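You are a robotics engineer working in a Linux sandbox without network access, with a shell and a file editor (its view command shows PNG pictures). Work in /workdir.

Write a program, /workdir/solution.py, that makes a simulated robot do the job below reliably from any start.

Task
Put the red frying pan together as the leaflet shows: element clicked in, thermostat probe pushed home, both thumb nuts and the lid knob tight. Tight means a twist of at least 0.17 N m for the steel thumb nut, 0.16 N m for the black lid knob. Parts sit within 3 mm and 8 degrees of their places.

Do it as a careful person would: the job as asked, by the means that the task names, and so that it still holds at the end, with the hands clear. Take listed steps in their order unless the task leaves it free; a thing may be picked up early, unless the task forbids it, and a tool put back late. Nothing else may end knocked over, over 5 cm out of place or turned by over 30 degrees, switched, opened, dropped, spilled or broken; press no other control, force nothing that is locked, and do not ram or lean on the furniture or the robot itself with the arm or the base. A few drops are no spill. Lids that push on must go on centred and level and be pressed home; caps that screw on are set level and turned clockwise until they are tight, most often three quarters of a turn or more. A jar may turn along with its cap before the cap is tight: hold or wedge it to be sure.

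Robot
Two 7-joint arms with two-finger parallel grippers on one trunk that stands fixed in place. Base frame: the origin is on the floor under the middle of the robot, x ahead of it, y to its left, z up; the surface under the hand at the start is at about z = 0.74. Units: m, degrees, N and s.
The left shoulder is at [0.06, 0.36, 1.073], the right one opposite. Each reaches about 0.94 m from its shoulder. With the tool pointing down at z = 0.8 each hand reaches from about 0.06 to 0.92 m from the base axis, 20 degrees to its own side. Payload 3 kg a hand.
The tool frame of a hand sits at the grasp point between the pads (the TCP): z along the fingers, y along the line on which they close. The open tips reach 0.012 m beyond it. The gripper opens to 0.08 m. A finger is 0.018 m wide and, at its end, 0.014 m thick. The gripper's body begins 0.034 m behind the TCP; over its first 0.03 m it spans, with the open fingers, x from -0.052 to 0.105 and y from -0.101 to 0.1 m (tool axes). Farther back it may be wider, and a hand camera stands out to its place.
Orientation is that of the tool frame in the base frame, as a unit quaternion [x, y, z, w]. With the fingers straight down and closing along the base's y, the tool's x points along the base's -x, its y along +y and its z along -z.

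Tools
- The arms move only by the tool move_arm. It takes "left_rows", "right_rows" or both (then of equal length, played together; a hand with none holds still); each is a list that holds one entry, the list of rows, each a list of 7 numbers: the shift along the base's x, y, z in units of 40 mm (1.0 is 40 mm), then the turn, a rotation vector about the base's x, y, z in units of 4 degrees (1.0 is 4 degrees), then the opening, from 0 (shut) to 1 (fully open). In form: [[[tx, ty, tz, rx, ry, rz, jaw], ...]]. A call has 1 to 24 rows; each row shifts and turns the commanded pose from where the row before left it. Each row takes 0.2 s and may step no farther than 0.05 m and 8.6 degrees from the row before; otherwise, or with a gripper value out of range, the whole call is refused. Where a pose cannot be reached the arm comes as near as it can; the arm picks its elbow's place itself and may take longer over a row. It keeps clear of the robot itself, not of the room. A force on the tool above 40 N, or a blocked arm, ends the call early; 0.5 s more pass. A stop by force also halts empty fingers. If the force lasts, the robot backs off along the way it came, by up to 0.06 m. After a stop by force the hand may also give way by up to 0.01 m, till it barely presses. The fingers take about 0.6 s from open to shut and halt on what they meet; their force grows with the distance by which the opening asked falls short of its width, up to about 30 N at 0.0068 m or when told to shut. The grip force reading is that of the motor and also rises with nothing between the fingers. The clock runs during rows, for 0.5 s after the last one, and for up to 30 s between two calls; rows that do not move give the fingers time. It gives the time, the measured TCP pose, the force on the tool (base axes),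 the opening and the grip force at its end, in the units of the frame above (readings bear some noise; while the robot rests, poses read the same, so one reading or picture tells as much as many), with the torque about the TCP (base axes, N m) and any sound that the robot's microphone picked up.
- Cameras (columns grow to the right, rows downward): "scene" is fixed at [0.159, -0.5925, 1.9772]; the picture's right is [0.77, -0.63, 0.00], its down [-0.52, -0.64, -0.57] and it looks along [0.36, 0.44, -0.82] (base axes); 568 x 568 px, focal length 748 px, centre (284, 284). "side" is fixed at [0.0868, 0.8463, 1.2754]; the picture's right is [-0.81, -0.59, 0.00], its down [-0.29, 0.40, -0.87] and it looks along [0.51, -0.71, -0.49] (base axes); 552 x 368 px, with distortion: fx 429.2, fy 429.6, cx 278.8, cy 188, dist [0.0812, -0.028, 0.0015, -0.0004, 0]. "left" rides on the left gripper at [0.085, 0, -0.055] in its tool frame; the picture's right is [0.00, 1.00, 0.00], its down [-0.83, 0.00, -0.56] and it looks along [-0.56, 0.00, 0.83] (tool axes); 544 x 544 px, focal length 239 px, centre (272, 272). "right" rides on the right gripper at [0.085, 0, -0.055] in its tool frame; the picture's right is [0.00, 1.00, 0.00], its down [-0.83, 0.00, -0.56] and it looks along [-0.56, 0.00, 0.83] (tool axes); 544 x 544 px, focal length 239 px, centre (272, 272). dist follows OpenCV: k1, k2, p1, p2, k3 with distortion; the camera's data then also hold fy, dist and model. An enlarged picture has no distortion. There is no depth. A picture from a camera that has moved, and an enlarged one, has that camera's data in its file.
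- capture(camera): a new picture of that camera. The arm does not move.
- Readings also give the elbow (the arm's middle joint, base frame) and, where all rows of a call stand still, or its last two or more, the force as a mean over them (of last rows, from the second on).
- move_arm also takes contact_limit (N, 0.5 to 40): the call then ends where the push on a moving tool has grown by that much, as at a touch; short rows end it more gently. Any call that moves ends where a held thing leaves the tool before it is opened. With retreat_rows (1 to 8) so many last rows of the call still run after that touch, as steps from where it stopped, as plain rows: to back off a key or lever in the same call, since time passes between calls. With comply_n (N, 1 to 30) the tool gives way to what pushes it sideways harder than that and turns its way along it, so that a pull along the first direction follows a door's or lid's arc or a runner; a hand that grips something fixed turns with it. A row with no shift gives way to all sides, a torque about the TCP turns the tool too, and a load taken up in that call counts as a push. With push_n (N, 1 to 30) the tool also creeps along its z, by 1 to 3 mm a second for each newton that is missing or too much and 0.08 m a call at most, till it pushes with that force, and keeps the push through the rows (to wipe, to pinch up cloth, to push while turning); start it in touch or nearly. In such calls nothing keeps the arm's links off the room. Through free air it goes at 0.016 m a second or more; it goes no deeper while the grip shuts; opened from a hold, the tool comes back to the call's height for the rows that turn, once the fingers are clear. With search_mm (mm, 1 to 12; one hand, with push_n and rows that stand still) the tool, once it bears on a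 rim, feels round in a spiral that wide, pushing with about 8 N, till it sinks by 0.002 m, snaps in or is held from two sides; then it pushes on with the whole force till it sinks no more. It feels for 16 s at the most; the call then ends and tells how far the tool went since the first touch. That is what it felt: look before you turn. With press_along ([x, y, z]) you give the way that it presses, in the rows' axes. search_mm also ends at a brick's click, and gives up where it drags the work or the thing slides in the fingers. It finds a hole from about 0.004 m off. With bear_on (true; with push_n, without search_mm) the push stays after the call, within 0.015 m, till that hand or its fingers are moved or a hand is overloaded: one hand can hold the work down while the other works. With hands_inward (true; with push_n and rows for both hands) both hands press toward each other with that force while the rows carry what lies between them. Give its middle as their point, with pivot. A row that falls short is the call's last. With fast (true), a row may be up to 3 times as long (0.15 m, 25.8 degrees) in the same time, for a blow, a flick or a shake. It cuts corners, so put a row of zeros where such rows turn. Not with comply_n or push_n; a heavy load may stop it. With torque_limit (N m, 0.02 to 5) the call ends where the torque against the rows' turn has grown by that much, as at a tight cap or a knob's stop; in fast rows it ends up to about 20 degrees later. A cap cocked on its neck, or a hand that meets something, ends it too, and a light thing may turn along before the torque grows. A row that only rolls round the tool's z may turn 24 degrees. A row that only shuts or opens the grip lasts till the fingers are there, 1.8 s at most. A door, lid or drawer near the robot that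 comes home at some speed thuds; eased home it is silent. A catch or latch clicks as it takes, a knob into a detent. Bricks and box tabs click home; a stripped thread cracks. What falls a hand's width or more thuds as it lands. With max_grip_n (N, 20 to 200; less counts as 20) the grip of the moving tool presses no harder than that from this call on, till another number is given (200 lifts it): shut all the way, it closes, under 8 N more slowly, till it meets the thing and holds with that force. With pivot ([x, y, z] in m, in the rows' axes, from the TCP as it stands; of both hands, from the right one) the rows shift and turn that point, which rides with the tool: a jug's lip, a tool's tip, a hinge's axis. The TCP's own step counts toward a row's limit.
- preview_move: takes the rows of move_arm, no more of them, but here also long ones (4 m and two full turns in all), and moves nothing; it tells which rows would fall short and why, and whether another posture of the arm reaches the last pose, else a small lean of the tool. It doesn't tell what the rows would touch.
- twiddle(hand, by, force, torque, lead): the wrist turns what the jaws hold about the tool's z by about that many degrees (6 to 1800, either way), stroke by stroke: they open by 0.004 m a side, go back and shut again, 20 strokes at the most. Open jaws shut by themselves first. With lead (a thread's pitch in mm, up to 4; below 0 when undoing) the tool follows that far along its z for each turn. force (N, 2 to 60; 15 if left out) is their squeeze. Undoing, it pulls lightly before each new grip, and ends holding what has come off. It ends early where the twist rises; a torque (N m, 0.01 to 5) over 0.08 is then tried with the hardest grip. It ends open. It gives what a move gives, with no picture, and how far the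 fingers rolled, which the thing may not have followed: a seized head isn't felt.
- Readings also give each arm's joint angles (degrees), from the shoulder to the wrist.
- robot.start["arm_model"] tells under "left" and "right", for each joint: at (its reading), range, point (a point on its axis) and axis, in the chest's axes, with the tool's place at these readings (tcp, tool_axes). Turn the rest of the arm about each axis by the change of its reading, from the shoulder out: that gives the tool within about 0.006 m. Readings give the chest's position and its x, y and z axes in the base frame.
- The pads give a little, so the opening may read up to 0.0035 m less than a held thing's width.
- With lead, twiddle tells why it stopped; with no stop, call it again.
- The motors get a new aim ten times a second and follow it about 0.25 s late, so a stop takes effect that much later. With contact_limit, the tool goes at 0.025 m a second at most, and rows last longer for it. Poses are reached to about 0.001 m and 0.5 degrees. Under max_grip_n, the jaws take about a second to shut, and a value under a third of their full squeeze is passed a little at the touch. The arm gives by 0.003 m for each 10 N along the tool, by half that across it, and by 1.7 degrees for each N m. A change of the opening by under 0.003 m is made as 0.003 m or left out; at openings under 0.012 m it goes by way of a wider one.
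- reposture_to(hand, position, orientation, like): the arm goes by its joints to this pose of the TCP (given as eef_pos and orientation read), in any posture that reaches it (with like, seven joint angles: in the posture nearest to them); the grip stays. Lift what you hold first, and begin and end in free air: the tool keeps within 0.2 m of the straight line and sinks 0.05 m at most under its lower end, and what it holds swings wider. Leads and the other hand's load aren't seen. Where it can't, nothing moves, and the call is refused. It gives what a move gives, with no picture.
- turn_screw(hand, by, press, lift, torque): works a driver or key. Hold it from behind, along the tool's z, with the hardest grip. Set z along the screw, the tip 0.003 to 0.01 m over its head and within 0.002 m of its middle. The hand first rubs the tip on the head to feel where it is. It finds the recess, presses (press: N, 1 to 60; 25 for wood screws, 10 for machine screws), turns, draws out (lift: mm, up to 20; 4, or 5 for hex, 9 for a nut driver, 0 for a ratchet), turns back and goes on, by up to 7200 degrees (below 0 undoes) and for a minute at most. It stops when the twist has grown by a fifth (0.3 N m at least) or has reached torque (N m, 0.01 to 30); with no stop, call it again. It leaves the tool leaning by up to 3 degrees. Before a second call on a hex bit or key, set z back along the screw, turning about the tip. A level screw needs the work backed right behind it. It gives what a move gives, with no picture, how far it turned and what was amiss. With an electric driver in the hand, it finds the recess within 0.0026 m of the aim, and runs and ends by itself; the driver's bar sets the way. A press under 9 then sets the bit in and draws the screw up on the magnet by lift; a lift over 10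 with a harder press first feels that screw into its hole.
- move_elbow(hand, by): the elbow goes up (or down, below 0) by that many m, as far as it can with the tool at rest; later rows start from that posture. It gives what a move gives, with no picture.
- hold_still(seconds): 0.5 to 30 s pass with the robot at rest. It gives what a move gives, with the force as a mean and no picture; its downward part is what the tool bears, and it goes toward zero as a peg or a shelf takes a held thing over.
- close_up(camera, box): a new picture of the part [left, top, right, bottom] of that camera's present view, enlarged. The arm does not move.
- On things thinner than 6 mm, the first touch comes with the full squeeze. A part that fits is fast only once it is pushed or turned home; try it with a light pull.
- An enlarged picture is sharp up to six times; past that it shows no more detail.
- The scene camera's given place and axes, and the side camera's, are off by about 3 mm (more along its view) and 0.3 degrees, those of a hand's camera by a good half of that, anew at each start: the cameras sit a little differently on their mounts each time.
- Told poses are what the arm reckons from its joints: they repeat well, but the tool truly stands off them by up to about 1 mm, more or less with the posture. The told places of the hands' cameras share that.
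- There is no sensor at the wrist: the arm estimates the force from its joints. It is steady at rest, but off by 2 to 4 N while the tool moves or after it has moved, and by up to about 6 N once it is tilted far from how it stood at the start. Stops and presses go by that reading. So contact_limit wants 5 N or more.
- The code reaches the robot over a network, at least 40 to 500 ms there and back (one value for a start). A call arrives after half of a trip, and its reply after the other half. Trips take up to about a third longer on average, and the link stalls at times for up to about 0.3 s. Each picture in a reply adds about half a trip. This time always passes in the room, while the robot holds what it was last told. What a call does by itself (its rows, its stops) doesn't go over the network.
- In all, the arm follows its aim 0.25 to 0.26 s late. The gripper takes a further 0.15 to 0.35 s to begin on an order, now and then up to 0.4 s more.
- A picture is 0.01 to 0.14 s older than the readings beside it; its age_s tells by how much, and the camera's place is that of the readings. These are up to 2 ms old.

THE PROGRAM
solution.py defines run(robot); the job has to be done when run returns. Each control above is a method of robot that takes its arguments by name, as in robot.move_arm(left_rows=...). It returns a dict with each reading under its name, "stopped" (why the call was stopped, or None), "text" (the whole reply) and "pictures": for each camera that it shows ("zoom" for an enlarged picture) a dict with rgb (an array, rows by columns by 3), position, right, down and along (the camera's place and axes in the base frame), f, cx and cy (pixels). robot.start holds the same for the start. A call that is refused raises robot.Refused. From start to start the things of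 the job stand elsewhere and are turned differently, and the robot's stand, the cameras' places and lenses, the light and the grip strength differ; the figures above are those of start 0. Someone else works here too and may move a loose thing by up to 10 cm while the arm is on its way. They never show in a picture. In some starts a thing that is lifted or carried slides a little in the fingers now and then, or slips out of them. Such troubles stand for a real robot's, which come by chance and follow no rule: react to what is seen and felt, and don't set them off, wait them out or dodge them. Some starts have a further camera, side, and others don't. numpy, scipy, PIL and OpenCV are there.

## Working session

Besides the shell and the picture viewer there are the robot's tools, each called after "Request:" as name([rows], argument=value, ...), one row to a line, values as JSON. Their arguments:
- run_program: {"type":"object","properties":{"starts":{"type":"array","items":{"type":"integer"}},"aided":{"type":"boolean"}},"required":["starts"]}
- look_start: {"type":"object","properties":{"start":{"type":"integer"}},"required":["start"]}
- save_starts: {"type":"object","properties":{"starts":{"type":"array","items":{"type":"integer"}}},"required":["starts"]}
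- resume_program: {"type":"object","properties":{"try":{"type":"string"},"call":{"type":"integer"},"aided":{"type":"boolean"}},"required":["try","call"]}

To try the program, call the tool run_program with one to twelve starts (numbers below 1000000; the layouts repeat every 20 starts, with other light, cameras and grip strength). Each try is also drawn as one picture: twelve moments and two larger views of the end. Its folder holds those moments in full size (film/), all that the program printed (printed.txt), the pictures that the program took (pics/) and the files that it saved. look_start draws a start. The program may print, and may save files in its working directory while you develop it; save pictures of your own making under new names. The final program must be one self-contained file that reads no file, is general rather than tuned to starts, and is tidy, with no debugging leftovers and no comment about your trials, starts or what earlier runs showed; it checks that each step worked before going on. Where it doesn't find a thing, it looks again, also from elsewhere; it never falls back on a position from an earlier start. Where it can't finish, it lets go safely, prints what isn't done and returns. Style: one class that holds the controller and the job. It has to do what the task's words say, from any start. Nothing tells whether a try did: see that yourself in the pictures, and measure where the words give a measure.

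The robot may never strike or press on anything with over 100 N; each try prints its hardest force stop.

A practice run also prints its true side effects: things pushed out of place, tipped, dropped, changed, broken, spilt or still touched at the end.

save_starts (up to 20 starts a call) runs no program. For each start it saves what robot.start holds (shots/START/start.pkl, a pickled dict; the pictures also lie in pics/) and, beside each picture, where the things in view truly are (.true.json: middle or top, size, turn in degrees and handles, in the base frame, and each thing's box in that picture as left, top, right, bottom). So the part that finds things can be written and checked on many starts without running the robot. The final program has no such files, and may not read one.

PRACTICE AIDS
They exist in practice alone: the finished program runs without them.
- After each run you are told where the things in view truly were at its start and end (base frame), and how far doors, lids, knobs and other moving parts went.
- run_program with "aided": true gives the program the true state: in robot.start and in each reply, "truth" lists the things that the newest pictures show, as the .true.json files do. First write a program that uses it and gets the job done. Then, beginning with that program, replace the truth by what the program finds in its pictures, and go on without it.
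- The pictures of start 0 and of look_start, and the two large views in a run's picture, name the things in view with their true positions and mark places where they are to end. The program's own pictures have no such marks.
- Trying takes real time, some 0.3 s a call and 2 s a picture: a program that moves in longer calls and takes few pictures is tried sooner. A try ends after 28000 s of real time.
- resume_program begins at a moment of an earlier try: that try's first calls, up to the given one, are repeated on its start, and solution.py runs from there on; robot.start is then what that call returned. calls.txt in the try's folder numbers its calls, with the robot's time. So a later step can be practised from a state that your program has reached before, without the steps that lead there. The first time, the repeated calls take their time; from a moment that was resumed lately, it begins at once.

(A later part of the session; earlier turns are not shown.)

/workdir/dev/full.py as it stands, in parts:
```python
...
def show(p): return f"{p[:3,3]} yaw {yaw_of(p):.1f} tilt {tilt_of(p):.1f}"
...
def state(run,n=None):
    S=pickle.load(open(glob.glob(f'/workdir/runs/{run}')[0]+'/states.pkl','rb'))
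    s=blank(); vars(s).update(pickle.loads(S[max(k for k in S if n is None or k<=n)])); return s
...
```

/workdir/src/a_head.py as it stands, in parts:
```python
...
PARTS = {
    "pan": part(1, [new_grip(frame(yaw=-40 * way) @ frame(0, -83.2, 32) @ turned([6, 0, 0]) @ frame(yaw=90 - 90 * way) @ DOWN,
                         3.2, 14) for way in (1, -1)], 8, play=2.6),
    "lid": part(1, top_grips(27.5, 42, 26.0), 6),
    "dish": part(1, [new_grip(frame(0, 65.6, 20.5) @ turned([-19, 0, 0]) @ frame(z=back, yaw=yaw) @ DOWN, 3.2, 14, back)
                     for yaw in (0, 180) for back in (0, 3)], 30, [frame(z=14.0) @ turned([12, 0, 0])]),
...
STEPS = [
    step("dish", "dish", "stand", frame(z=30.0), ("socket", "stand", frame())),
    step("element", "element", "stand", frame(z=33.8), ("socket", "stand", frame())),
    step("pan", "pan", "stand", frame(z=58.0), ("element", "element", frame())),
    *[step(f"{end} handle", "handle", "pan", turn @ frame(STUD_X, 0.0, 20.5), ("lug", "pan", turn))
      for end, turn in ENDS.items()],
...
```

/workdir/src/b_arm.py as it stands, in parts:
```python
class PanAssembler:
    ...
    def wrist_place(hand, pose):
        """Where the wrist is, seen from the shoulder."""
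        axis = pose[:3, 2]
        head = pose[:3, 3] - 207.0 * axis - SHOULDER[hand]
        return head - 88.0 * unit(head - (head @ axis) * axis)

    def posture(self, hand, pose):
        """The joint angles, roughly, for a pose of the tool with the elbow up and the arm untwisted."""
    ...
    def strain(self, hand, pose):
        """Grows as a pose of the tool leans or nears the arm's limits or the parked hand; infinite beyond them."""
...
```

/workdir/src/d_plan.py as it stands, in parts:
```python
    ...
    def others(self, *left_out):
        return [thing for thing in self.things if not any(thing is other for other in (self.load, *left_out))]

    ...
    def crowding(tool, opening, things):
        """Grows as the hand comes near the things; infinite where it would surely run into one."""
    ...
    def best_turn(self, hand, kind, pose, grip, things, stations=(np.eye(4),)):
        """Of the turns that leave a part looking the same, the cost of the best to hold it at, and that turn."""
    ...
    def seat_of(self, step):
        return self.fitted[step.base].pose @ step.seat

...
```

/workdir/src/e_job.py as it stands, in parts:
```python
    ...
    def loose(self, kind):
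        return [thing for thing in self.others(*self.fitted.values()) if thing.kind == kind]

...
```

```bash
cd /workdir; sed -n 260,500p src/e_job.py; cat src/f_run.py; cat dev/log.py
```

```text
            for thing in self.loose(step.kind):
                then = whole[:index + 1] + [other for other in self.others(thing, *self.fitted.values())
                                            if other.kind not in gone]
                if self.cost_of_taking(thing, then) > 4.0:
                    self.set_aside(thing, step, then)

    def make_room(self):
        """Sees to it that all can be done where the stand is, at first and whenever it has been moved."""
        stand = self.fitted["stand"]
        if self.planned_for is None or norm((stand.pose - self.planned_for)[:2, 3]) > 15.0:
            self.place_stand()
            self.clear_the_way()
            self.planned_for = stand.pose.copy()

    # ------------------------------------------------------------ the steps of the leaflet

    def aim(self, hand, step, yaw):
        """Measures the marks by which a step finds its seat."""
        views = None
        for name, bearer, offset in step.marks:
            thing = self.fitted[bearer]
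            views = views or self.look_twice(hand, name, thing.pose @ offset, yaw, thing)
            expected = thing.pose @ offset
            found = self.confirm(thing, views, name, expected, SETTLING if name == "handle" else LEVEL)
            self.realign(SHAPES[name], expected, found)

    def bring(self, thing, step):
        """Takes the part to its first station, by way of a handier place or attitude if need be."""
        part = PARTS[step.kind]
        for remaining in reversed(range(5)):
            cost, route = self.route(step.kind, thing.pose, self.seat_of(step), self.others(thing), part.stations)
            if cost < AWKWARD or not remaining:
                break
            if not (tumbled(thing.pose) and self.turn_up(thing) or self.set_aside(thing, step, self.others(thing))):
                break
        if not route:
            raise Setback(f"no hand can take the {step.name} to its place")
        hand = route.hand
        self.use(hand)
        if self.on_stand(thing.pose[:3, 3]) and thing.pose[2, 3] > TABLE + 10.0:
            self.fetch(thing, route)
        for _ in range(3):
            self.aim(hand, step, yaw_of(self.seat_of(step) @ route.put @ route.grip.pose))
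            if not self.load:
                self.fetch(thing, route)
            goal = self.seat_of(step) @ route.put @ part.stations[0]
            self.touch_down(hand, goal, part.lead_in)
            for options in ({}, {"search_mm": 4.0})[:1 + part.pegged]:
                if self.height_over(goal) > LEEWAY:
                    self.press(hand, 8.0, **options)
            if self.height_over(goal) < LEEWAY:
                return
            self.rise(hand, part.lead_in + 20.0)
        raise Setback(f"the {step.name} doesn't go down into its place")

    def take_hold(self, thing, step):
        """Grasps a part that is already on its way into its seat."""
        _, route = self.route(step.kind, thing.pose, self.seat_of(step), self.others(thing))
        if not route:
            raise Setback(f"no hand can get at the {step.name}")
        thing.pose = thing.pose @ route.take
        self.grasp(route.hand, thing, route.grip)

    def clicked(self):
        return any("snap" in sound or "click" in sound for sound in self.sounds)

    def click_in(self, hand):
        """Presses the held element down harder and harder. True once its catch has been heard."""
        for newtons in (15.0, 22.0, 27.0, 30.0):
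            if not self.clicked():
                self.press(hand, newtons)
        if not self.clicked():
            self.move(hand, raised(self.tool(hand), -11.0), stride=1.5, rest=3)
        return self.clicked()

    def push_home(self, hand, step):
        """Slides the held probe along the tongue, then pushes harder and harder. True once it goes no farther."""
        seat = self.seat_of(step)
        along = seat[:3, 1]

        def way_left():
            return (seat - self.load_pose())[:3, 3] @ along

        self.move(hand, shifted(self.tool(hand), (way_left() * along) + (0.0, 0.0, 0.5)), stride=3.0, contact_limit=6.0)
        if way_left() > 18.0:
            self.press(hand, 8.0, along, search_mm=3.0)
        for newtons in (8.0, 11.0, 14.0, 18.0, 22.0, 26.0):
            before = way_left()
            self.press(hand, newtons, along, rows=6)
            if way_left() < -2.0 or (newtons > 10.0 and way_left() < 1.5 and before - way_left() < 0.7):
                return True
        return False

    def tighten(self, thing, step):
        """Runs a nut or the knob down its stud and wrings it. True if it is tight."""
        _, choice = self.turning_hand(step.kind, thing.pose, self.others(thing))
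        if choice is None:
            raise Setback(f"no hand has room to turn the {step.name}")
        hand, turn = choice
        thing.pose = levelled(thing.pose) @ turn
        self.approach(hand, thing, PARTS[step.kind].grips[0])
        if not self.engaged(thing, step):
            raise Setback(f"the {step.name} isn't on its stud")
        thing.pose, bottom = levelled(thing.pose), self.seat_of(step)[2, 3]
        thread = np.clip(thing.pose[2, 3] - bottom, 0.5, PARTS[step.kind].stations[0][2, 3]) + 1.5
        resisted = 0
        for _ in range(int(360.0 * thread / PITCH / STROKE)):
            rolled, stopped = self.twiddle(hand, TIGHT)
            resisted = resisted + 1 if stopped else 0
            thing.pose[2, 3] = max(bottom, thing.pose[2, 3] - PITCH * rolled / 360.0)
            self.go(hand, thing.pose @ self.grip.pose, stride=5.0, tolerance=0.8)
            if resisted == 2:
                break
        if step.kind == "knob":
            tight = self.wring_knob(hand)
        else:
            tight = resisted == 2
            self.twiddle(hand, 3.0 * TIGHT)
        self.rise(hand, 30.0)
        return tight

    def twiddle(self, hand, torque):
        """Turns what lies between the jaws by a stroke. Gives the angle and whether the twist reached torque."""
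        reply = self.command("twiddle", hand=hand, by=STROKE, force=60.0, lead=PITCH, torque=torque)
        self.set_jaw(hand, self.grip.opening)
        if reply["stopped"] and "torque" not in reply["stopped"]:
            raise Setback(f"the turning was {reply['stopped']}")
        return reply["fingers rolled"], bool(reply["stopped"])

    def roll(self, hand, angle, **options):
        """Turns the hand clockwise about the vertical. True if nothing stopped it."""
        count = int(np.ceil(abs(angle) / (2.0 if self.jaw[hand] == 0.0 else 6.0)))
        return self.play(hand, [self.row(hand, DOWN, frame(yaw=-angle / count) @ DOWN)] * count, **options)

    def wring_knob(self, hand):
        """The lid would spin with its knob, so the hand bears down on it while it gives the last twist."""
        def twist(**options):
            readings = []
            for _ in range(5):
                if not self.roll(hand, 5.0, **options):
                    return np.inf if "torque" in self.reading["stopped"] else np.nan
                readings.append(self.reading[f"{hand}_wrist_torque"][2])
            return float(np.mean(readings))

        idle = twist()
        if not self.close_on(hand, self.grip.width):
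            self.set_jaw(hand, self.grip.opening)
            return False
        self.press(hand, 22.0)
        tight = not self.roll(hand, 26.0, push_n=22.0, torque_limit=0.45) and "torque" in self.reading["stopped"]
        tight = tight or twist(push_n=22.0, torque_limit=0.45) - idle > 0.2
        self.set_jaw(hand, self.grip.opening)
        return tight

    def misplacement(self, thing, step):
        return apply(inverse(self.seat_of(step)), thing.pose[:3, 3])

    def engaged(self, thing, step):
        """Whether the part is in its seat or on its way into it."""
        part, (x, y, z) = PARTS[step.kind], self.misplacement(thing, step)
        behind, above = part.stations[0][1:3, 3]
        turn = wrap(yaw_of(thing.pose) - yaw_of(self.seat_of(step)), SHAPES[step.kind].period or 1e-6)
        return (np.hypot(x, y - np.clip(y, behind, 0.0)) < part.play and -4.0 < z < above + LEEWAY
                and abs(turn) < 7.0 and tilt_of(thing.pose) < 7.0)

    def seated(self, thing, step):
        _, y, z = self.misplacement(thing, step)
        return self.engaged(thing, step) and z < LEEWAY and y > -PARTS[step.kind].play

    def inspect(self, thing, step):
        """Measures the part that was let go. True if it sits in its seat."""
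        seat, hand = self.seat_of(step), self.hand
        views = self.look_twice(hand, step.kind, thing.pose, yaw_of(self.tool(hand)), thing)
        expected = frame(*thing.pose[:2, 3], seat[2, 3], yaw_of(thing.pose))
        thing.pose = self.confirm(thing, views, step.kind, expected, LEVEL if step.kind in SCREWS else SETTLING)
        if step.kind == "probe" or not self.seated(thing, step):
            self.measure_stand()
        return self.seated(thing, step)

    def fit_part(self, step):
        self.make_room()
        thing, fast = self.choose(step), True
        if not (self.engaged if step.kind in SCREWS + PUSH_FITS else self.seated)(thing, step):
            self.bring(thing, step)
        if step.kind in PUSH_FITS:
            if not self.load:
                self.take_hold(thing, step)
            fast = self.click_in(self.hand) if step.kind == "element" else self.push_home(self.hand, step)
        if self.load:
            self.let_go(self.hand)
        if step.kind in SCREWS:
            fast = self.tighten(thing, step)
        if not self.inspect(thing, step):
            raise Setback(f"the {step.name} doesn't sit right")
        if not fast:
            raise Setback(f"the {step.name} isn't fast yet")
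        thing.pose = frame(*thing.pose[:2, 3], self.seat_of(step)[2, 3], yaw_of(thing.pose))
        self.fitted[step.name], self.sounds = thing, []

    def choose(self, step):
        """The loose part that is on its way into the step's seat, or else the one that is easiest to take there."""
        def cost(thing):
            if self.engaged(thing, step):
                return -1.0
            return self.route(step.kind, thing.pose, self.seat_of(step), self.others(thing), PARTS[step.kind].stations)[0]

        return min(self.loose(step.kind), key=cost)

    def calibrate_hands(self):
        """Calibrates both hand cameras, against another background if the first won't do."""
        for hand in reversed(HANDS):
            self.use(hand)
            for x, y in SURVEY_PLACES[hand]:
                if self.calibrate(hand):
                    break
                self.travel(hand, frame(x, y, 1085.0) @ DOWN)

    def work(self):
        try:
            self.persist(self.calibrate_hands, tries=2)
            self.persist(self.take_stock, tries=2)
            for step in STEPS:
                self.persist(self.fit_part, step)
        except Setback as setback:
            print(f"Not done: {', '.join(step.name for step in STEPS if step.name not in self.fitted)} ({setback})")
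        self.leave()

    def leave(self):
        """Lets go of what is still held and takes the hand away."""
        for attempt in range(4):
            with suppress(Setback):
                if self.load and attempt > 1:
                    self.set_down(self.hand)
                if self.unsettled:
                    self.back_off()
                return self.travel(self.hand, PARKING[self.hand])
            self.unsettled = True


def run(robot):
    PanAssembler(robot).work()

import pickle, time, traceback
np.set_printoptions(precision=1,suppress=True,linewidth=200)
NAMES={'stand':'stand','dish':'reflector','element':'element','pan':'red pan','handle':'handle','nut':'nut','lid':'glass','knob':'knob','probe':'probe','tray':'tray','leaflet':'leaflet'}
OFF={'stand':(0,37.5),'handle':(-19,0),'probe':(0,-11.5),'leaflet':(0,-96.5)}
def true_pose(kind,t):
    z=t['foot_top_z'][0]*1000+(2 if kind=='handle' else 0)
    return frame(t['centre'][0]*1000,t['centre'][1]*1000,z,t['yaw'])@frame(*OFF.get(kind,(0,0)))
def show(p): return f"{p[:3,3]} y{yaw_of(p):.1f} t{tilt_of(p):.1f}"
class Counted:
    def __init__(s,r): s.r=r; s.n=0; s.start=r.start; s.Refused=r.Refused; s.truth=r.start.get('truth') or []; s.t=0; s.first=s.truth
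    def __getattr__(s,name):
        def call(**a):
            s.n+=1; rep=getattr(s.r,name)(**a)
            if rep.get('truth'): s.truth=rep['truth']
            s.t=rep.get('time_s',s.t); return rep
        return call
class PanAssembler(PanAssembler):
    def __init__(s,robot):
        s.out=open('log.txt','w'); s.records=[]; s.states={}; s.sup=[]; s.t0=time.time()
        super().__init__(Counted(robot))
    def log(s,*a): print(f"{s.robot.n:4d} {s.robot.t:5.0f}",*a,file=s.out,flush=True)
    def err(s,kind,pose):
        T=[(true_pose(kind,t),t) for t in s.robot.truth if kind in NAMES and NAMES[kind] in t['name']]
        if not T: return ''
        p,t=min(T,key=lambda e:norm((e[0]-pose)[:3,3]))
        return f"err {(pose-p)[:3,3]} y{wrap(yaw_of(pose)-yaw_of(p),SHAPES[kind].period or 1e-6):.1f} truetilt {t['tilt']}"
    def command(s,name,**a):
        try: r=super().command(name,**a)
        except Setback as e: s.log('  REFUSED',e); raise
        h=a.get('hand') or ('left' if 'left_rows' in a else 'right')
        if r['stopped'] or r.get('heard') or name not in('move_arm','twiddle') or 'push_n' in a or a.get('torque',0)>.3:
            s.log('   >',name,h[0],{k:(np.round(v,2).tolist() if k=='press_along' else v) for k,v in a.items() if 'rows' not in k and k!='hand'},show(s.tool(h)),'F',np.round(r[h+'_ft_force'],1).tolist(),'T',np.round(r[h+'_wrist_torque'],2).tolist(),'w',round(s.opening(h),1),'STOP:'+str(r['stopped'])[13:90] if r['stopped'] else '',
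              {k:v for k,v in r.items() if not k.startswith(('left_','right_','chest','stopped in','stops so','the hardest','strokes')) and k not in('text','pictures','stopped','time_s','truth') and 'joints allow' not in k} or '')
        return r
    def make_view(s,hand,picture):
        v=super().make_view(hand,picture); v.n=s.robot.n; v.truth=s.robot.truth; return v
    def keep(s,what,views,**d):
        s.records.append(dict(what=what,n=s.robot.n,views=[{k:x for k,x in vars(v).items() if k not in('rgb','tone')} for v in views],**d))
        pickle.dump(s.records,open('records.pkl','wb'))
    def best_fit(s,views,name,pose,spread,anchor=None,trials=20):
        p,sup=super().best_fit(views,name,pose,spread,anchor,trials)
        if trials>4:
            s.keep('measure',views,name=name,pose=pose,a=[spread,anchor],k={},result=p,sup=sup,held=s.held,load=s.load and s.load.kind)
            s.log('  M' if spread is not TILTED else '  MT',name,[v.n for v in views],f"sup {sup:.2f} {show(p)} d{(p-pose)[:3,3]} {s.err(name,p)}")
        return p,sup
    def find_tumbled(s,views,thing):
        s.keep('tumbled',views,kind=thing.kind,state=pickle.dumps((s.things,thing))); t=time.time()
        for p in super().find_tumbled(views,thing):
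            s.log('  tumbled',show(p),s.err(thing.kind,p),round(time.time()-t)); yield p
        s.log('  tumbled none',round(time.time()-t))
    def go(s,hand,*w,**k):
        try: super().go(hand,*w,**k)
        except Setback as e:
            s.log('  GO FAILED',show(w[-1]),'at',show(s.tool(hand)),s.reading[hand+'_joint angles'],[v for k,v in s.reading.items() if 'reach' in k]); raise
        j=s.reading[hand+'_joint angles']
        if abs(j[2])>60 or abs(j[4])>75: s.log('  twisted',hand,show(s.tool(hand)),np.round(j),np.round(s.posture(hand,s.tool(hand))))
    def find(s,views,kind,count,known,floor=None,around=None):
        ps=super().find(views,kind,count,known,floor,around)
        s.keep('find',views,kind=kind,count=count,known=[dict(vars(t)) for t in known],floor=floor,around=around,result=ps,first=s.robot.first)
        keep=s.robot.truth; s.robot.truth=[t for v in views for t in v.truth]
        s.log('  find',kind,count,[show(p)+' '+s.err(kind,p) for p in ps]); s.robot.truth=keep; return ps
    def calibrate(s,hand):
        ok=super().calibrate(hand); d=inverse(CAMERA_MOUNT)@s.mount[hand]; s.log('calibrate',hand,ok,d[:3,3],rotation_between(np.eye(4),d)*10); return ok
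    def fetch(s,thing,route):
        s.log(' fetch',thing.kind,route.hand,'grip',show(route.grip.pose),'w',route.grip.width); super().fetch(thing,route)
    def check_load(s,hand):
        super().check_load(hand); d=s.grip.pose@s.held; s.log('  held off',d[:3,3],rotation_between(np.eye(4),d),'w',round(s.opening(hand),1))
    def touch_down(s,hand,goal,lead):
        super().touch_down(hand,goal,lead); s.log('  touch_down',round(s.height_over(goal),1),'xy',(s.load_pose()-goal)[:2,3])
    def let_go(s,hand):
        s.log('  let_go',show(s.load_pose())); super().let_go(hand)
    def set_aside(s,thing,*a):
        s.log('set_aside',thing.kind,show(thing.pose)); r=super().set_aside(thing,*a); s.log(' aside',r,show(thing.pose)); return r
    def wring_knob(s,hand):
        r=super().wring_knob(hand); s.log('  wring_knob',r); return r
    def roll(s,hand,angle,**o):
        r=super().roll(hand,angle,**o)
        if not o: s.log('   roll',angle,s.reading[hand+'_wrist_torque'][2],'g',s.reading[hand+'_finger_force'])
        return r
    def drag_stand(s,shift): s.log('drag',shift); super().drag_stand(shift)
    def back_off(s): s.log('BACK_OFF'); super().back_off()
    def locate(s,thing): s.log('LOCATE',thing.kind,show(thing.pose)); return super().locate(thing)
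    def inspect(s,thing,step):
        r=super().inspect(thing,step); s.log(' inspect',step.name,r,s.misplacement(thing,step),'tilt',round(tilt_of(thing.pose),1)); return r
    def persist(s,action,*a,**k):
        def logged(*a):
            s.states[s.robot.n]=pickle.dumps({k:v for k,v in vars(s).items() if k not in('robot','reading','out','records','states','sup','t0','calibrate_hands','take_stock','fit_part')}); pickle.dump(s.states,open('states.pkl','wb'))
            s.log('==',action.__name__,a[0].name if a else '',f'real {time.time()-s.t0:.0f}')
            try: return action(*a)
            except Setback as e: s.log('SETBACK',e); raise
        return super().persist(logged,*a,**k)
    def restore(s,blob):
        import base64,zlib
        vars(s).update({k:v for k,v in pickle.loads(zlib.decompress(base64.b64decode(blob))).items() if k not in('balked',)})
        s.calibrate_hands=s.take_stock=lambda:None; s.calibrate_hands.__name__='skip'
        global STEPS
        todo=s.fit_part; s.fit_part=lambda step: step.name in s.fitted or todo(step); s.fit_part.__name__='fit_part'
    def work(s):
        if 'BLOB' in globals(): s.restore(BLOB)
        try: super().work()
        except Exception: s.log(traceback.format_exc()); raise
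        s.log('END',f'real {time.time()-s.t0:.0f}')
```

```bash
cd /workdir; cat dev/t_x.py; echo ------; cat dev/t_y.py; echo ------; cat dev/full.py; echo -----; cat dev/t_plan.py; echo ----; cat dev/e2.py; cat dev/ed.py; ls runs | tail -30; du -sh runs; df -h /workdir | tail -1
```

```text
from full import *
for k in CLOSING_LINES: print(k,len(side_grips(k)))
for r,i in (('043_start62',6),('043_start65',6),('043_start71',3),('043_start73',0),('043_start52',8),('043_start75',9)):
    s=state(r); s.balked=[]; st=STEPS[i]; t0=time.time()
    for t in s.loose(st.kind):
        c,ro=s.route(st.kind,t.pose,s.seat_of(st),s.others(t),PARTS[st.kind].stations)
        if ro: a=t.pose@ro.take@ro.grip.pose; b=s.seat_of(st)@ro.put@PARTS[st.kind].stations[0]@ro.grip.pose; print('   ',[round(x,1) for x in(s.strain(ro.hand,a),s.crowding(a,ro.grip.opening,s.others(t)),s.strain(ro.hand,b),s.crowding(b,ro.grip.opening,s.others(t)))],np.round(s.posture(ro.hand,b)))
        print(r,st.name,round(c,1),ro and (ro.hand,show(ro.grip.pose)),round(time.time()-t0,1))
r=[r for r in records('043_start66') if r['n']==145 and r['what']=='measure'][0]
s=state('043_start66'); views=[revive('043_start66',m) for m in r['views']]
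p,sup=s.best_fit(views,'tumbled handle',frame(492.6,52,768.4,146.5)@turned([0,162.6,0]),TILTED); print(show(p),sup)
grid([draw(s,v,SHAPES['tumbled handle'],p) for v in views],2,'/workdir/pics/t.png')
t=max(s.all_of('handle'),key=lambda t:t.pose[0,3]); t.pose=p; t0=time.time()
ro,tool=s.righting(t); print(ro.hand,ro.grip.width,'pick',show(p@ro.take@ro.grip.pose),'put',show(tool),'part',show(tool@inverse(ro.grip.pose)),s.posture(ro.hand,tool),time.time()-t0)
------
from full import *
s=state('043_start66'); s.balked=[]
t=max(s.all_of('handle'),key=lambda t:t.pose[0,3]); t.pose=frame(492.6,52,768.4,146.5)@turned([0,162.6,0])
print(apply(t.pose,[[44,0,7],[16,0,24],[-16,0,24]]))
t.pose=frame(492.6,52,768.4,146.5)@turned([0,-162.6,0])
print(apply(t.pose,[[44,0,7],[16,0,24],[-16,0,24]]))
things=s.others(t)
for g in side_grips('handle'):
    tool=t.pose@g.pose
    if tilt_of(tool@DOWN)<32 and g.cost<.6: print(g.width,g.cost,show(tool),[round(s.strain(h,tool),1) for h in HANDS],s.crowding(tool,g.opening,things),s.crowding(tool,g.opening,[]),[(round(c,1),round(tilt_of(x@inverse(g.pose))),round(tilt_of(x@DOWN))) for c,x in s.restings('handle',g)[:1]])
a=plot(s.things,None,box=(300,750,-200,400))
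s=state('043_start75'); s.balked=[]; st=STEPS[9]; t=s.loose('probe')[0]; print(show(t.pose),show(s.seat_of(st)))
for h in HANDS:
  for g in PARTS['probe'].grips:
    ts=[s.seat_of(st)@x@g.pose for x in PARTS['probe'].stations]
    print(h,show(g.pose),round(s.best_turn(h,'probe',t.pose,g,s.others(t))[0],1),[round(s.strain(h,x),1) for x in ts],[round(s.crowding(x,g.opening,s.others(t)),1) for x in ts])
grid([a,plot(s.things,None,box=(200,650,-200,400))],2,'/workdir/pics/t.png')
------
import sys,pickle,time,glob,json,numpy as np,cv2
exec(compile(''.join(open('/workdir/src/'+p).read() for p in('a_head.py','b_arm.py','c_vision.py','d_plan.py','e_job.py')),'src','exec'))
np.set_printoptions(precision=1,suppress=True,linewidth=170)
NAMES={'stand':'stand','dish':'reflector','element':'element','pan':'red pan','handle':'handle','nut':'nut','lid':'glass','knob':'knob','probe':'probe','tray':'tray','leaflet':'leaflet'}
OFF={'stand':(0,37.5),'handle':(-19,0),'probe':(0,-11.5),'leaflet':(0,-96.5)}
def true_pose(kind,t):
    z=t['foot_top_z'][0]*1000+(2 if kind=='handle' else 0)
    return frame(t['centre'][0]*1000,t['centre'][1]*1000,z,t['yaw'])@frame(*OFF.get(kind,(0,0)))
def load_sv(s): return pickle.load(open(glob.glob(f'/workdir/runs/00[78]_start{s}/sv.pkl')[0],'rb'))
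def show(p): return f"{p[:3,3]} yaw {yaw_of(p):.1f} tilt {tilt_of(p):.1f}"
def blank():
    r=SimpleNamespace(start={f'{h}_grip_width':.08 for h in HANDS}); return PanAssembler(r)
def true_things(s):
    return [new_thing(k,true_pose(k,t)) for t in load_sv(s)[1] for k in NAMES if NAMES[k] in t['name']]
def grid(ims,cols,out):
    ims=list(ims)
    while len(ims)%cols: ims.append(ims[0]*0)
    cv2.imwrite(out,np.vstack([np.hstack(ims[i:i+cols]) for i in range(0,len(ims),cols)]))
def load_pic(path):
    d=json.load(open(path+'.json')); d['rgb']=cv2.imread(path+'.png')[:,:,::-1].copy(); return d
def draw(v,view,form,pose,k=1.0,gain=0.7):
    im=cv2.resize((255*(view.rgb[:,:,::-1]/255)**gain).astype(np.uint8),None,fx=k,fy=k,interpolation=cv2.INTER_CUBIC)
    e,_=v.edges_in_view(view,form,pose)
    if len(e):
        n,w,s,px=v.match_edges(view,e,0.6)
        for (u,x),ww,ss in zip((v.project(view,e[:,:3])+0.5)*k-0.5,w,s):
            cv2.circle(im,(int(u*8),int(x*8)),8,(0,255,0) if abs(ww)<max(.8*px,.4) and ss>.45 else (0,0,255),-1,cv2.LINE_AA,3)
    return im
def records(run): return pickle.load(open(glob.glob(f'/workdir/runs/{run}')[0]+'/records.pkl','rb'))
@lru_cache(None)
def picfiles(run):
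    d=glob.glob(f'/workdir/runs/{run}')[0]
    fs=sorted([p for p in glob.glob(d+'/pics/*.png') if not p.split('/')[-1].startswith('000_')],key=lambda p:int(p.split('/')[-1].split('_')[0]))
    ns=[int(l.split()[0]) for l in open(d+'/calls.txt') if l.split()[-1] in('capture','close_up')]
    return dict(zip(ns,fs))
def revive(run,meta):
    f=picfiles(run)[meta['n']]
    rgb=cv2.imread(f)[:,:,::-1].astype(np.float32); blur=0.6 if meta['f']<1.5*CAMERA_F else 1.0
    meta=dict({'screens':[]},**meta)
    return SimpleNamespace(rgb=rgb,tone=cv2.GaussianBlur(np.sqrt(rgb+4.0),(0,0),blur),**meta)
def blank():
    r=SimpleNamespace(start={f'{h}_grip_width':.08 for h in HANDS}); return PanAssembler(r)

def best_of(s,views,form,expected,spread,anchor,trials=30):
    best=(0,expected); anchor=frame(*apply(expected,form.middle)) if anchor is None else anchor
    for trial in range(trials):
        d=s.chance.normal(0.0,np.minimum(spread,(3.5,3.5,6.0,10.0,10.0,2.0)))*(trial>0)
        pose=anchor@frame(*d[:3])@turned(d[3:])@inverse(anchor)@expected
        for reach in (5.0,1.5): pose,sup=s.fit(views,form,expected,reach,spread,anchor,pose)
        if sup>best[0]: best=(sup,pose)
    print('best',round(best[0],2),show(best[1])); return best[1]
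def state(run,n=None):
    S=pickle.load(open(glob.glob(f'/workdir/runs/{run}')[0]+'/states.pkl','rb'))
    s=blank(); vars(s).update(pickle.loads(S[max(k for k in S if n is None or k<=n)])); return s
def plot(things,out,tools=(),box=(250,950,-450,650)):
    k=1.0; x0,x1,y0,y1=box
    X,Y=np.meshgrid(np.arange(x1,x0,-1.),np.arange(y1,y0,-1.),indexing='ij'); H=np.zeros(X.shape)
    for t in things:
        m=(abs(X-t.pose[0,3])<SPAN[t.kind]+3)&(abs(Y-t.pose[1,3])<SPAN[t.kind]+3)
        P=apply(inverse(levelled(t.pose)),np.c_[X[m],Y[m],np.zeros(m.sum())]); h=H[m]
        for z in np.arange(1,HEIGHT[t.kind],3.):
            P[:,2]=z; h=np.where(distance(t.kind,P)<0,np.maximum(h,z+t.pose[2,3]-TABLE),h)
        H[m]=h
    im=cv2.applyColorMap(np.clip(H*1.8+30*(H>0),0,255).astype(np.uint8),cv2.COLORMAP_TURBO)
    for tool,op in tools:
        for x,y,z in apply(tool,hand_points(op)[0]): cv2.circle(im,(int(y1-y),int(x1-x)),1,(255,255,255),-1)
    if out: cv2.imwrite(out,im)
    return im
-----
from full import *
class P(PanAssembler):
    def measure_stand(s): pass
    def use(s,h): s.hand=h
    def nearest_hand(s,p): return 'left'
    def press(s,*a,**k): pass
    def drag_stand(s,shift): print('  DRAG',shift); st=s.fitted['stand']; st.pose=shifted(st.pose,shift); s.dragged+=shift
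    def fetch(s,thing,route):
        thing.pose=thing.pose@route.take; s.hand=route.hand; s.load=thing; s.held=inverse(route.grip.pose); t=thing.pose@route.grip.pose
        s.txt=f"{thing.kind}:{route.hand[0]}"+(f" lean{tilt_of(route.grip.pose):.0f}" if thing.kind not in('dish','pan') and tilt_of(route.grip.pose)>1 else '')+(' high' if thing.kind=='nut' and route.grip.pose[2,3]>20 else '')+f" c{s.crowding(t,route.grip.opening,s.others()):.1f}"
    def aim(s,*a): pass
    def touch_down(s,h,goal,l): s.goal=goal; return 0
    def load_pose(s): return s.goal
    def click_in(s,*a): return True
    def push_home(s,h,step): s.goal=s.seat_of(step); return True
    def let_go(s,h):
        far=norm((s.goal-s.fitted['stand'].pose)[:2,3])
        print(s.txt+(f' ASIDE{s.goal[:2,3]}' if s.goal[2,3]<750 else ''),end=' | '); s.load.pose=s.goal; s.load=None
    def tighten(s,thing,step):
        c,ch=s.turning_hand(step.kind,thing.pose,s.others(thing)); print('turn',ch and ch[0][0],end=' | ')
        if ch: s.hand=ch[0]
        return True
    def inspect(s,thing,step): thing.pose=s.seat_of(step); return True
for n in eval(sys.argv[1]):
    s=P(SimpleNamespace(start={f'{h}_grip_width':.08 for h in HANDS})); s.things=true_things(20+n); s.fitted['stand']=s.all_of('stand')[0]
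    print('L',n); t0=time.time()
    try:
        s.make_room(); print('  hard',round(s.hardship(s.fitted['stand'].pose),1),round(time.time()-t0),end=' ')
        for st in STEPS: s.fit_part(st)
    except Setback as e: print('FAIL',e)
    print(round(time.time()-t0))
----

class PanAssembler(PanAssembler):
    def work(s):
        s.restore(BLOB); s.drag_stand(np.array([-40.,0,0])); s.measure_stand(); s.drag_stand(np.array([-35.,0,0])); s.measure_stand(); s.leave()
def edit(path, *pairs):
    path='/workdir/src/'+path if '/' not in path else path
    s=open(path).read()
    for a,b in pairs:
        assert s.count(a)==1,(path,a[:70],s.count(a))
        s=s.replace(a,b)
    open(path,'w').write(s)
def between(path,a,b,new):
    path='/workdir/src/'+path if '/' not in path else path
    s=open(path).read(); assert s.count(a)==1,(a,s.count(a)); i=s.index(a); j=s.index(b,i+1)
    open(path,'w').write(s[:i]+new+s[j:])
036_start42
037_start50
037_start51
037_start53
037_start55
037_start56
037_start57
037_start58
037_start60
037_start61
037_start67
037_start68
037_start69
038_start61
039_start57
040_start57
041_start57
042_start53
043_start52
043_start54
043_start59
043_start62
043_start63
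043_start64
043_start65
043_start66
043_start71
043_start73
043_start75
043_start77
2.1G	runs
/dev/vda        252G  3.6G   78G   5% /
```

```bash
cd /workdir; grep -n "fit_part probe" runs/043_start75/log.txt; awk '/fit_part probe/{f=1} f' runs/043_start75/log.txt | sed -E 's/^ +//; s/ +/ /g; s/\[ /[/g' | cut -c1-260 | head -70
```

```text
220: 556  1466 == fit_part probe real 2205
243: 589  1541 == fit_part probe real 2281
266: 620  1612 == fit_part probe real 2351
290: 654  1715 == fit_part probe real 2479
296: 664  1741 == fit_part probe real 2501
303: 689  1794 == fit_part probe real 2542
556 1466 == fit_part probe real 2205
562 1479 M port [560, 562] sup 0.67 [464.8 212.1 742.5] y-125.8 t0.0 d[-0.7 -0.3 2.5] 
562 1479 fetch probe right grip [0. -5. 24.2] y-90.0 t154.0 w 43.7
564 1485 M probe [564] sup 0.75 [399.8 -107.8 744. ] y-162.6 t0.0 d[1.3 0.2 -0.7] err [0.2 0.2 -0. ] y0.4 truetilt 0
564 1485 MT probe [564] sup 0.86 [399.7 -108.5 744.6] y-163.5 t2.2 d[1.2 -0.4 -0.1] err [0.1 -0.5 0.6] y-0.5 truetilt 0
566 1488 M probe [564, 566] sup 0.69 [399.2 -108.1 744.5] y-162.6 t0.0 d[-0.5 0.4 -0.1] err [-0.4 -0.1 0.5] y0.4 truetilt 0
566 1488 MT probe [564, 566] sup 0.82 [399.3 -108.5 744.7] y-162.8 t2.0 d[-0.5 -0.1 0.1] err [-0.4 -0.5 0.7] y0.2 truetilt 0
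573 1500 M probe [573] sup 0.90 [399.7 -107.9 779.7] y-162.6 t2.0 d[0.3 0.5 -0.3] err [0.1 0.1 0.7] y0.4 truetilt 0
573 1500 held off [-0. -1.1 -0.5] [-0.3 -0. 0.2] w 43.7
575 1508 GO FAILED [321.3 315.3 817.3] y144.2 t153.7 at [324.5 297. 908.2] y142.6 t153.6 [34.5, 71.1, 73.1, 72.1, -83.8, 100.6, -40.9] []
575 1508 SETBACK the right hand fell short
575 1508 BACK_OFF
577 1512 twisted right [324.3 297. 948.2] y142.6 t153.6 [34. 69. 76. 71. -83. 104. -42.] [68. 42. 0. 76. 0. 72. -75.]
578 1516 twisted right [397.7 -105.2 808.5] y107.0 t153.6 [-34. 66. 78. 136. -85. 90. -8.] [37. 17. 0. 143. 0. 33. -70.]
579 1519 > move_arm r {'contact_limit': 6.0} [398. -105.1 769.4] y106.9 t153.7 F [-0.1, -1.2, 3.2] T [0.13, 0.19, 0.1] w 43.7 STOP:w 10 (right hand): the force on the tool changed by as much as was asked; the 
579 1519 let_go [399.1 -109. 744.7] y-162.9 t0.2
581 1522 twisted right [398.1 -105.1 803.8] y107.0 t153.7 [-33. 65. 77. 136. -85. 89. -8.] [37. 18. 0. 143. 0. 32. -70.]
581 1522 LOCATE probe [399.1 -109. 744.7] y-162.9 t0.2
582 1528 twisted right [432.1 -116.7 978.6] y-0.0 t179.8 [-62. 61. 102. 139. -62. 76. 77.] [33. -10. 0. 145. 0. 45. 33.]
583 1528 find probe 1 ['[399.3 -109.7 743.1] y-163.0 t0.0 err [-0.3 0.3 -0.9] y0.0 truetilt 0']
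584 1531 twisted right [431.7 -116.9 1039.9] y-0.0 t179.8 [-63. 61. 111. 136. -56. 82. 75.] [33. -16. 0. 140. 0. 55. 33.]
585 1536 > reposture_to r {'position': [0.4317, -0.1169, 1.0799], 'orientation': [0.0, 0.9999980000059999, 0.0, -0.0019999960000120004], 'like': [33.18557142098262, -18.073108395545248, 0.0, 136.76260540940916, 0.0, 61.50246687418868, 33.185571420982626]} [431
589 1541 M probe [587, 589] sup 0.80 [399.6 -109.6 744.3] y-163.0 t0.0 d[0.3 0. 1.2] err [0. 0.4 0.3] y0.0 truetilt 0
589 1541 == fit_part probe real 2281
593 1549 M port [591, 593] sup 0.65 [464.9 212.3 742.9] y-125.7 t0.0 d[-0.2 -0.1 2.9] 
593 1549 fetch probe right grip [0. -5. 24.2] y-90.0 t154.0 w 43.7
595 1556 M probe [595] sup 0.75 [399.9 -109.6 744.2] y-163.0 t0.0 d[0.2 0. -0.1] err [0.2 0.4 0.2] y0.0 truetilt 0
595 1556 MT probe [595] sup 0.85 [399.8 -110.3 744.9] y-163.9 t2.3 d[0.1 -0.7 0.5] err [0.1 -0.3 0.9] y-0.9 truetilt 0
597 1559 M probe [595, 597] sup 0.68 [399.4 -109.7 744.5] y-163.0 t0.0 d[-0.4 0.6 -0.4] err [-0.3 0.3 0.5] y0.0 truetilt 0
597 1559 MT probe [595, 597] sup 0.84 [399.5 -110.1 744.6] y-163.1 t2.1 d[-0.3 0.2 -0.3] err [-0.1 -0.1 0.6] y-0.1 truetilt 0
604 1571 M probe [604] sup 0.92 [399.1 -110. 779.2] y-163.0 t2.0 d[-0.1 0.3 -0.5] err [0.4 -0. 1.2] y0.0 truetilt 0
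604 1571 held off [-0.1 -1.1 -0.8] [0. 0.1 0.2] w 43.7
606 1579 GO FAILED [321.4 315.3 817.7] y144.2 t154.0 at [324.3 298. 908.5] y142.6 t153.6 [35.0, 70.9, 72.7, 71.4, -83.3, 100.7, -41.4] []
606 1579 SETBACK the right hand fell short
606 1579 BACK_OFF
608 1582 twisted right [324.6 298.1 948.7] y142.5 t153.5 [35. 68. 74. 70. -81. 103. -43.] [68. 43. 0. 75. 0. 73. -74.]
609 1588 twisted right [398. -107.2 809. ] y106.7 t154.1 [-34. 63. 77. 137. -83. 88. -8.] [37. 17. 0. 144. 0. 32. -70.]
610 1590 > move_arm r {'contact_limit': 6.0} [397.6 -105.9 769.7] y106.7 t154.0 F [-0.7, -0.7, 2.7] T [0.01, 0.17, 0.08] w 43.7 STOP:w 10 (right hand): the force on the tool changed by as much as was asked; the 
610 1590 let_go [398.8 -109.7 744.7] y-163.2 t0.0
612 1593 twisted right [397.5 -106.4 803.9] y106.6 t154.0 [-33. 62. 76. 136. -83. 87. -8.] [37. 18. 0. 143. 0. 32. -70.]
612 1593 LOCATE probe [398.8 -109.7 744.7] y-163.2 t0.0
613 1598 twisted right [431.7 -116.6 978.7] y0.3 t180.0 [-63. 58. 102. 140. -60. 73. 76.] [33. -10. 0. 145. 0. 45. 33.]
614 1598 find probe 1 ['[399. -110.7 743.3] y-163.3 t0.0 err [0.4 0.3 -0.7] y-0.3 truetilt 0']
615 1602 twisted right [431.5 -116.8 1039.5] y0.3 t179.9 [-65. 58. 111. 136. -54. 80. 74.] [33. -16. 0. 141. 0. 55. 33.]
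616 1607 > reposture_to r {'position': [0.4315, -0.1168, 1.0795], 'orientation': [-0.002999985000112499, 0.9999950000374996, -0.0009999950000374998, 0.0], 'like': [33.21049633731282, -18.144983887112886, 0.0, 136.92155757179907, 0.0, 61.28599594555459, 32.8667
620 1612 M probe [618, 620] sup 0.82 [398.9 -110.5 744.3] y-163.3 t0.0 d[-0.1 0.2 1. ] err [0.3 0.5 0.3] y-0.3 truetilt 0
620 1612 == fit_part probe real 2351
625 1621 M port [623, 625] sup 0.64 [464.9 212.2 742.7] y-125.8 t0.0 d[-0.1 -0.2 2.7] 
625 1621 fetch probe right grip [0. -5. 24.2] y-90.0 t154.0 w 43.7
627 1628 M probe [627] sup 0.78 [399.2 -110.5 744.2] y-163.3 t0.0 d[0.3 0. -0.1] err [0.5 0.5 0.2] y-0.3 truetilt 0
627 1628 MT probe [627] sup 0.87 [399.1 -111.1 744.8] y-164.2 t2.2 d[0.1 -0.6 0.5] err [0.4 -0.1 0.8] y-1.2 truetilt 0
629 1631 M probe [627, 629] sup 0.65 [398.9 -110.3 744.5] y-163.3 t0.0 d[-0.3 0.1 0.3] err [0.2 0.7 0.5] y-0.3 truetilt 0
629 1631 MT probe [627, 629] sup 0.86 [399. -110.7 744.7] y-163.5 t2.1 d[-0.2 -0.2 0.5] err [0.4 0.3 0.7] y-0.5 truetilt 0
634 1641 M probe [634] sup 0.90 [399. -110.9 779.5] y-163.3 t1.9 d[0.3 0.1 -0.5] err [0.3 0.1 0.5] y-0.3 truetilt 0
634 1641 held off [-0.1 -0.4 0.1] [0. 0.1 0.4] w 43.7
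636 1649 GO FAILED [320.9 315.7 816.8] y144.0 t154.0 at [323.5 297.4 907.8] y142.8 t153.6 [33.9, 73.9, 76.8, 71.9, -87.6, 103.2, -41.0] []
636 1649 SETBACK the right hand fell short
636 1649 BACK_OFF
638 1652 twisted right [323.5 298.5 947.9] y142.8 t153.6 [34. 72. 79. 70. -87. 106. -43.] [68. 42. 0. 75. 0. 72. -75.]
639 1658 twisted right [397.6 -107.1 808.1] y106.2 t154.1 [-35. 72. 80. 136. -88. 96. -7.] [37. 17. 0. 144. 0. 32. -69.]
640 1660 > move_arm r {'contact_limit': 6.0} [397.5 -107.4 768.5] y106.1 t154.0 F [0.3, -0.2, 3.0] T [0.01, 0.29, 0.05] w 43.7 STOP:w 10 (right hand): the force on the tool changed by as much as was asked; the 
640 1660 let_go [398.9 -111.8 744.3] y-163.5 t0.1
642 1663 twisted right [397.2 -106.7 803.3] y106.1 t154.0 [-35. 72. 79. 136. -88. 95. -7.] [37. 18. 0. 143. 0. 32. -69.]
642 1663 LOCATE probe [398.9 -111.8 744.3] y-163.5 t0.1
643 1668 twisted right [431.8 -120.6 980.3] y0.1 t179.9 [-60. 70. 104. 139. -67. 83. 80.] [33. -11. 0. 145. 0. 45. 33.]
644 1668 find probe 1 []
645 1672 twisted right [431.1 -120.3 1039.5] y0.1 t179.9 [-61. 69. 111. 136. -60. 88. 78.] [33. -16. 0. 141. 0. 55. 33.]
646 1676 > reposture_to r {'position': [0.4311, -0.12029999999999999, 1.0795], 'orientation': [-0.0009999990000015002, 0.9999990000015, 0.0, 0.0009999990000015002], 'like': [32.85912653653114, -18.636596264348142, 0.0, 137.42205703530044, 0.0, 61.1182591048603
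650 1681 tumbled [399.1 -112.6 744.5] y-163.9 t1.4 err [0.2 0.3 0.5] y0.1 truetilt 0 44
654 1715 M probe [652, 654] sup 0.81 [399.1 -112.6 744.5] y-163.6 t0.0 d[0.1 -0. 0. ] err [0.3 0.3 0.5] y0.4 truetilt 0
```

```bash
cd /workdir; awk '$1>=654' runs/043_start75/log.txt | sed -E 's/^ +//; s/ +/ /g; s/\[ /[/g' | cut -c1-220 | head -50; cd dev; python3 - <<'P'
from full import *
s=state('043_start75'); s.balked=[]; st=STEPS[9]; t=s.loose('probe')[0]; print(show(t.pose),show(s.seat_of(st)), show(s.fitted['stand'].pose))
for h in ('left',):
  for g in PARTS['probe'].grips:
    ts=[s.seat_of(st)@x@g.pose for x in PARTS['probe'].stations]
    print(h,show(g.pose),round(s.best_turn(h,'probe',t.pose,g,s.others(t))[0],1),[round(s.strain(h,x),1) for x in ts],[round(s.crowding(x,g.opening,s.others(t)),1) for x in ts],s.wrist_place(h,ts[0]),np.round(s.posture(h,ts[0])))
P
```

```text
654 1715 M probe [652, 654] sup 0.81 [399.1 -112.6 744.5] y-163.6 t0.0 d[0.1 -0. 0. ] err [0.3 0.3 0.5] y0.4 truetilt 0
654 1715 == fit_part probe real 2479
658 1723 M port [656, 658] sup 0.54 [464.8 212.9 741.5] y-125.9 t0.0 d[-0.3 0.4 1.5] 
658 1723 SETBACK the pictures don't show the port where it was expected
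658 1723 BACK_OFF
660 1731 LOCATE lid [466.1 213.1 837.4] y-65.8 t0.0
664 1741 find lid 1 ['[466.9 214.3 836.4] y0.0 t0.0 err [-0.1 1.3 -0.6] y-0.0 truetilt 0']
664 1741 == fit_part probe real 2501
670 1754 M port [668, 670] sup 0.53 [464.9 212.8 741.8] y-125.8 t0.0 d[-0.9 -0.8 1.8] 
670 1754 SETBACK the pictures don't show the port where it was expected
670 1754 BACK_OFF
672 1762 LOCATE lid [466.9 214.3 837.4] y-65.8 t0.0
676 1772 find lid 1 []
689 1794 find lid 1 ['[466.5 213.6 837. ] y-0.0 t0.0 err [-0.5 0.6 0. ] y0.0 truetilt 0']
689 1794 == fit_part probe real 2542
693 1802 M port [691, 693] sup 0.74 [465.3 213. 741.6] y-125.7 t0.0 d[-0.1 0. 1.6] 
693 1802 fetch probe right grip [0. -5. 21.5] y90.0 t180.0 w 43.7
695 1808 M probe [695] sup 0.83 [398.7 -112.4 744.4] y-163.6 t0.0 d[-0.4 0.2 -0.2] err [-0.1 0.5 0.4] y0.4 truetilt 0
697 1811 M probe [695, 697] sup 0.69 [399. -112.6 744.8] y-163.6 t0.0 d[0.3 -0.1 0.5] err [0.2 0.4 0.8] y0.4 truetilt 0
697 1811 MT probe [695, 697] sup 0.77 [399.2 -112.8 744.3] y-163.6 t1.6 d[0.5 -0.4 -0. ] err [0.4 0.1 0.3] y0.4 truetilt 0
704 1823 M probe [704] sup 0.86 [398. -112.9 779.3] y-163.4 t2.1 d[0.1 0.4 -1.2] err [0.2 0.1 0.3] y0.6 truetilt 0
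704 1823 held off [-0.1 -0.2 -1.5] [-2.1 0.2 0.7] w 43.7
707 1830 M probe [707] sup 0.83 [325.5 313.7 793. ] y-125.4 t2.6 d[0.6 -0.6 -0.2] err [0.8 -1.1 1. ] y0.6 truetilt 2
707 1830 held off [-0. 0.6 -1.7] [0.4 0.1 0.9] w 43.7
710 1835 > move_arm r {'contact_limit': 6.0} [321. 317.1 790.6] y-36.7 t179.6 F [-1.6, -0.7, 2.9] T [-0.12, -0.08, 0.05] w 43.7 STOP:w 6 (right hand): the force on the tool changed by as much as was asked; the 
710 1835 touch_down 0.7 xy [0.4 0.2]
712 1839 > move_arm r {'push_n': 8.0, 'press_along': [0.81, -0.58, 0.0]} [344.9 299.3 790.9] y-36.4 t179.5 F [-8.5, 2.4, 0.7] T [-0.01, -0.18, 0.07] w 43.7 
713 1841 > move_arm r {'push_n': 11.0, 'press_along': [0.81, -0.58, 0.0]} [344.8 299.2 790.9] y-36.3 t179.4 F [-8.8, 7.2, -0.4] T [-0.01, -0.2, 0.17] w 43.7 
713 1841 let_go [349.1 296. 767.6] y-125.4 t0.2
720 1852 M probe [718, 720] sup 0.77 [349.1 296.4 768.5] y-125.7 t1.8 d[-0. 0.4 1.9] err [0.4 0.6 0.5] y0.3 truetilt 0
720 1852 MT probe [718, 720] sup 0.77 [349.2 296.4 768.5] y-125.7 t1.8 d[0. 0.4 1.9] err [0.5 0.6 0.5] y0.3 truetilt 0
726 1868 M port [724, 726] sup 0.68 [465.3 214.3 739.3] y-125.7 t0.0 d[-0.1 1.2 -0.7] 
726 1868 inspect probe True [1. 1.4 1.9] tilt 1.8
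727 1874 END real 2625
[ 399.1 -112.6  744.5] yaw -163.6 tilt 0.0 [348.6 296.6 767.8] yaw -125.6 tilt 0.0 [465.4 212.9 740. ] yaw -125.6 tilt 0.0
left [ 0.  -5.  21.5] yaw 90.0 tilt 180.0 0.0 [inf, np.float64(1.1)] [0.0, np.float64(0.6)] [174.1 -29.1 -76.7] [  9.   4.   0. 177.   0.  -2. -26.]
left [ 0.  -5.  23.3] yaw 90.0 tilt 166.0 1.9 [inf, inf] [0.0, 0.0] [133.9 -15.8 -98.3] [  9.  11.   0. 182.   0. -25. -26.]
left [ 0.  -5.  23.3] yaw 90.0 tilt 166.0 0.1 [np.float64(0.3), 0.1] [0.0, inf] [218.4 -52.4 -61.2] [  9.   3.   0. 170.   0.  19. -26.]
left [ 0.  -5.  24.2] yaw 90.0 tilt 154.0 8.4 [inf, inf] [0.0, 0.0] [ 107.3  -19.1 -118.6] [  9.  21.   0. 183.   0. -47. -26.]
left [ 0.  -5.  24.2] yaw 90.0 tilt 154.0 0.2 [0.2, 0.2] [np.float64(1.5), inf] [257.2 -76.3 -58.5] [  9.   7.   0. 163.   0.  35. -26.]
left [ 0.  -5.  24.5] yaw 90.0 tilt 142.0 inf [inf, inf] [0.0, 0.0] [  99.6  -35.5 -124.2] [  9.  24.   0. 183.   0. -63. -26.]
left [ 0.  -5.  24.5] yaw 90.0 tilt 142.0 0.4 [0.4, 0.4] [inf, inf] [ 295.1 -101.4  -66. ] [  9.  12.   0. 155.   0.  49. -26.]
left [ 0.  -5.  21.5] yaw -90.0 tilt 180.0 5.2 [inf, np.float64(8.2)] [inf, inf] [174.1 -29.1 -76.7] [   9.    4.    0.  177.    0.   -2. -206.]
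left [ 0.  -5.  23.3] yaw -90.0 tilt 166.0 5.2 [np.float64(8.8), 7.2] [inf, inf] [218.4 -52.4 -61.2] [   9.    3.    0.  170.    0.   19. -206.]
left [ 0.  -5.  23.3] yaw -90.0 tilt 166.0 7.1 [inf, inf] [np.float64(0.4), np.float64(4.9)] [133.9 -15.8 -98.3] [   9.   11.    0.  182.    0.  -25. -206.]
left [ 0.  -5.  24.2] yaw -90.0 tilt 154.0 5.3 [8.7, 7.3] [inf, inf] [257.2 -76.3 -58.5] [   9.    7.    0.  163.    0.   35. -206.]
left [ 0.  -5.  24.2] yaw -90.0 tilt 154.0 13.1 [inf, inf] [0.0, 0.0] [ 107.3  -19.1 -118.6] [   9.   21.    0.  183.    0.  -47. -206.]
left [ 0.  -5.  24.5] yaw -90.0 tilt 142.0 inf [8.9, 7.5] [inf, inf] [ 295.1 -101.4  -66. ] [   9.   12.    0.  155.    0.   49. -206.]
left [ 0.  -5.  24.5] yaw -90.0 tilt 142.0 23.0 [inf, inf] [0.0, 0.0] [  99.6  -35.5 -124.2] [   9.   24.    0.  183.    0.  -63. -206.]
```

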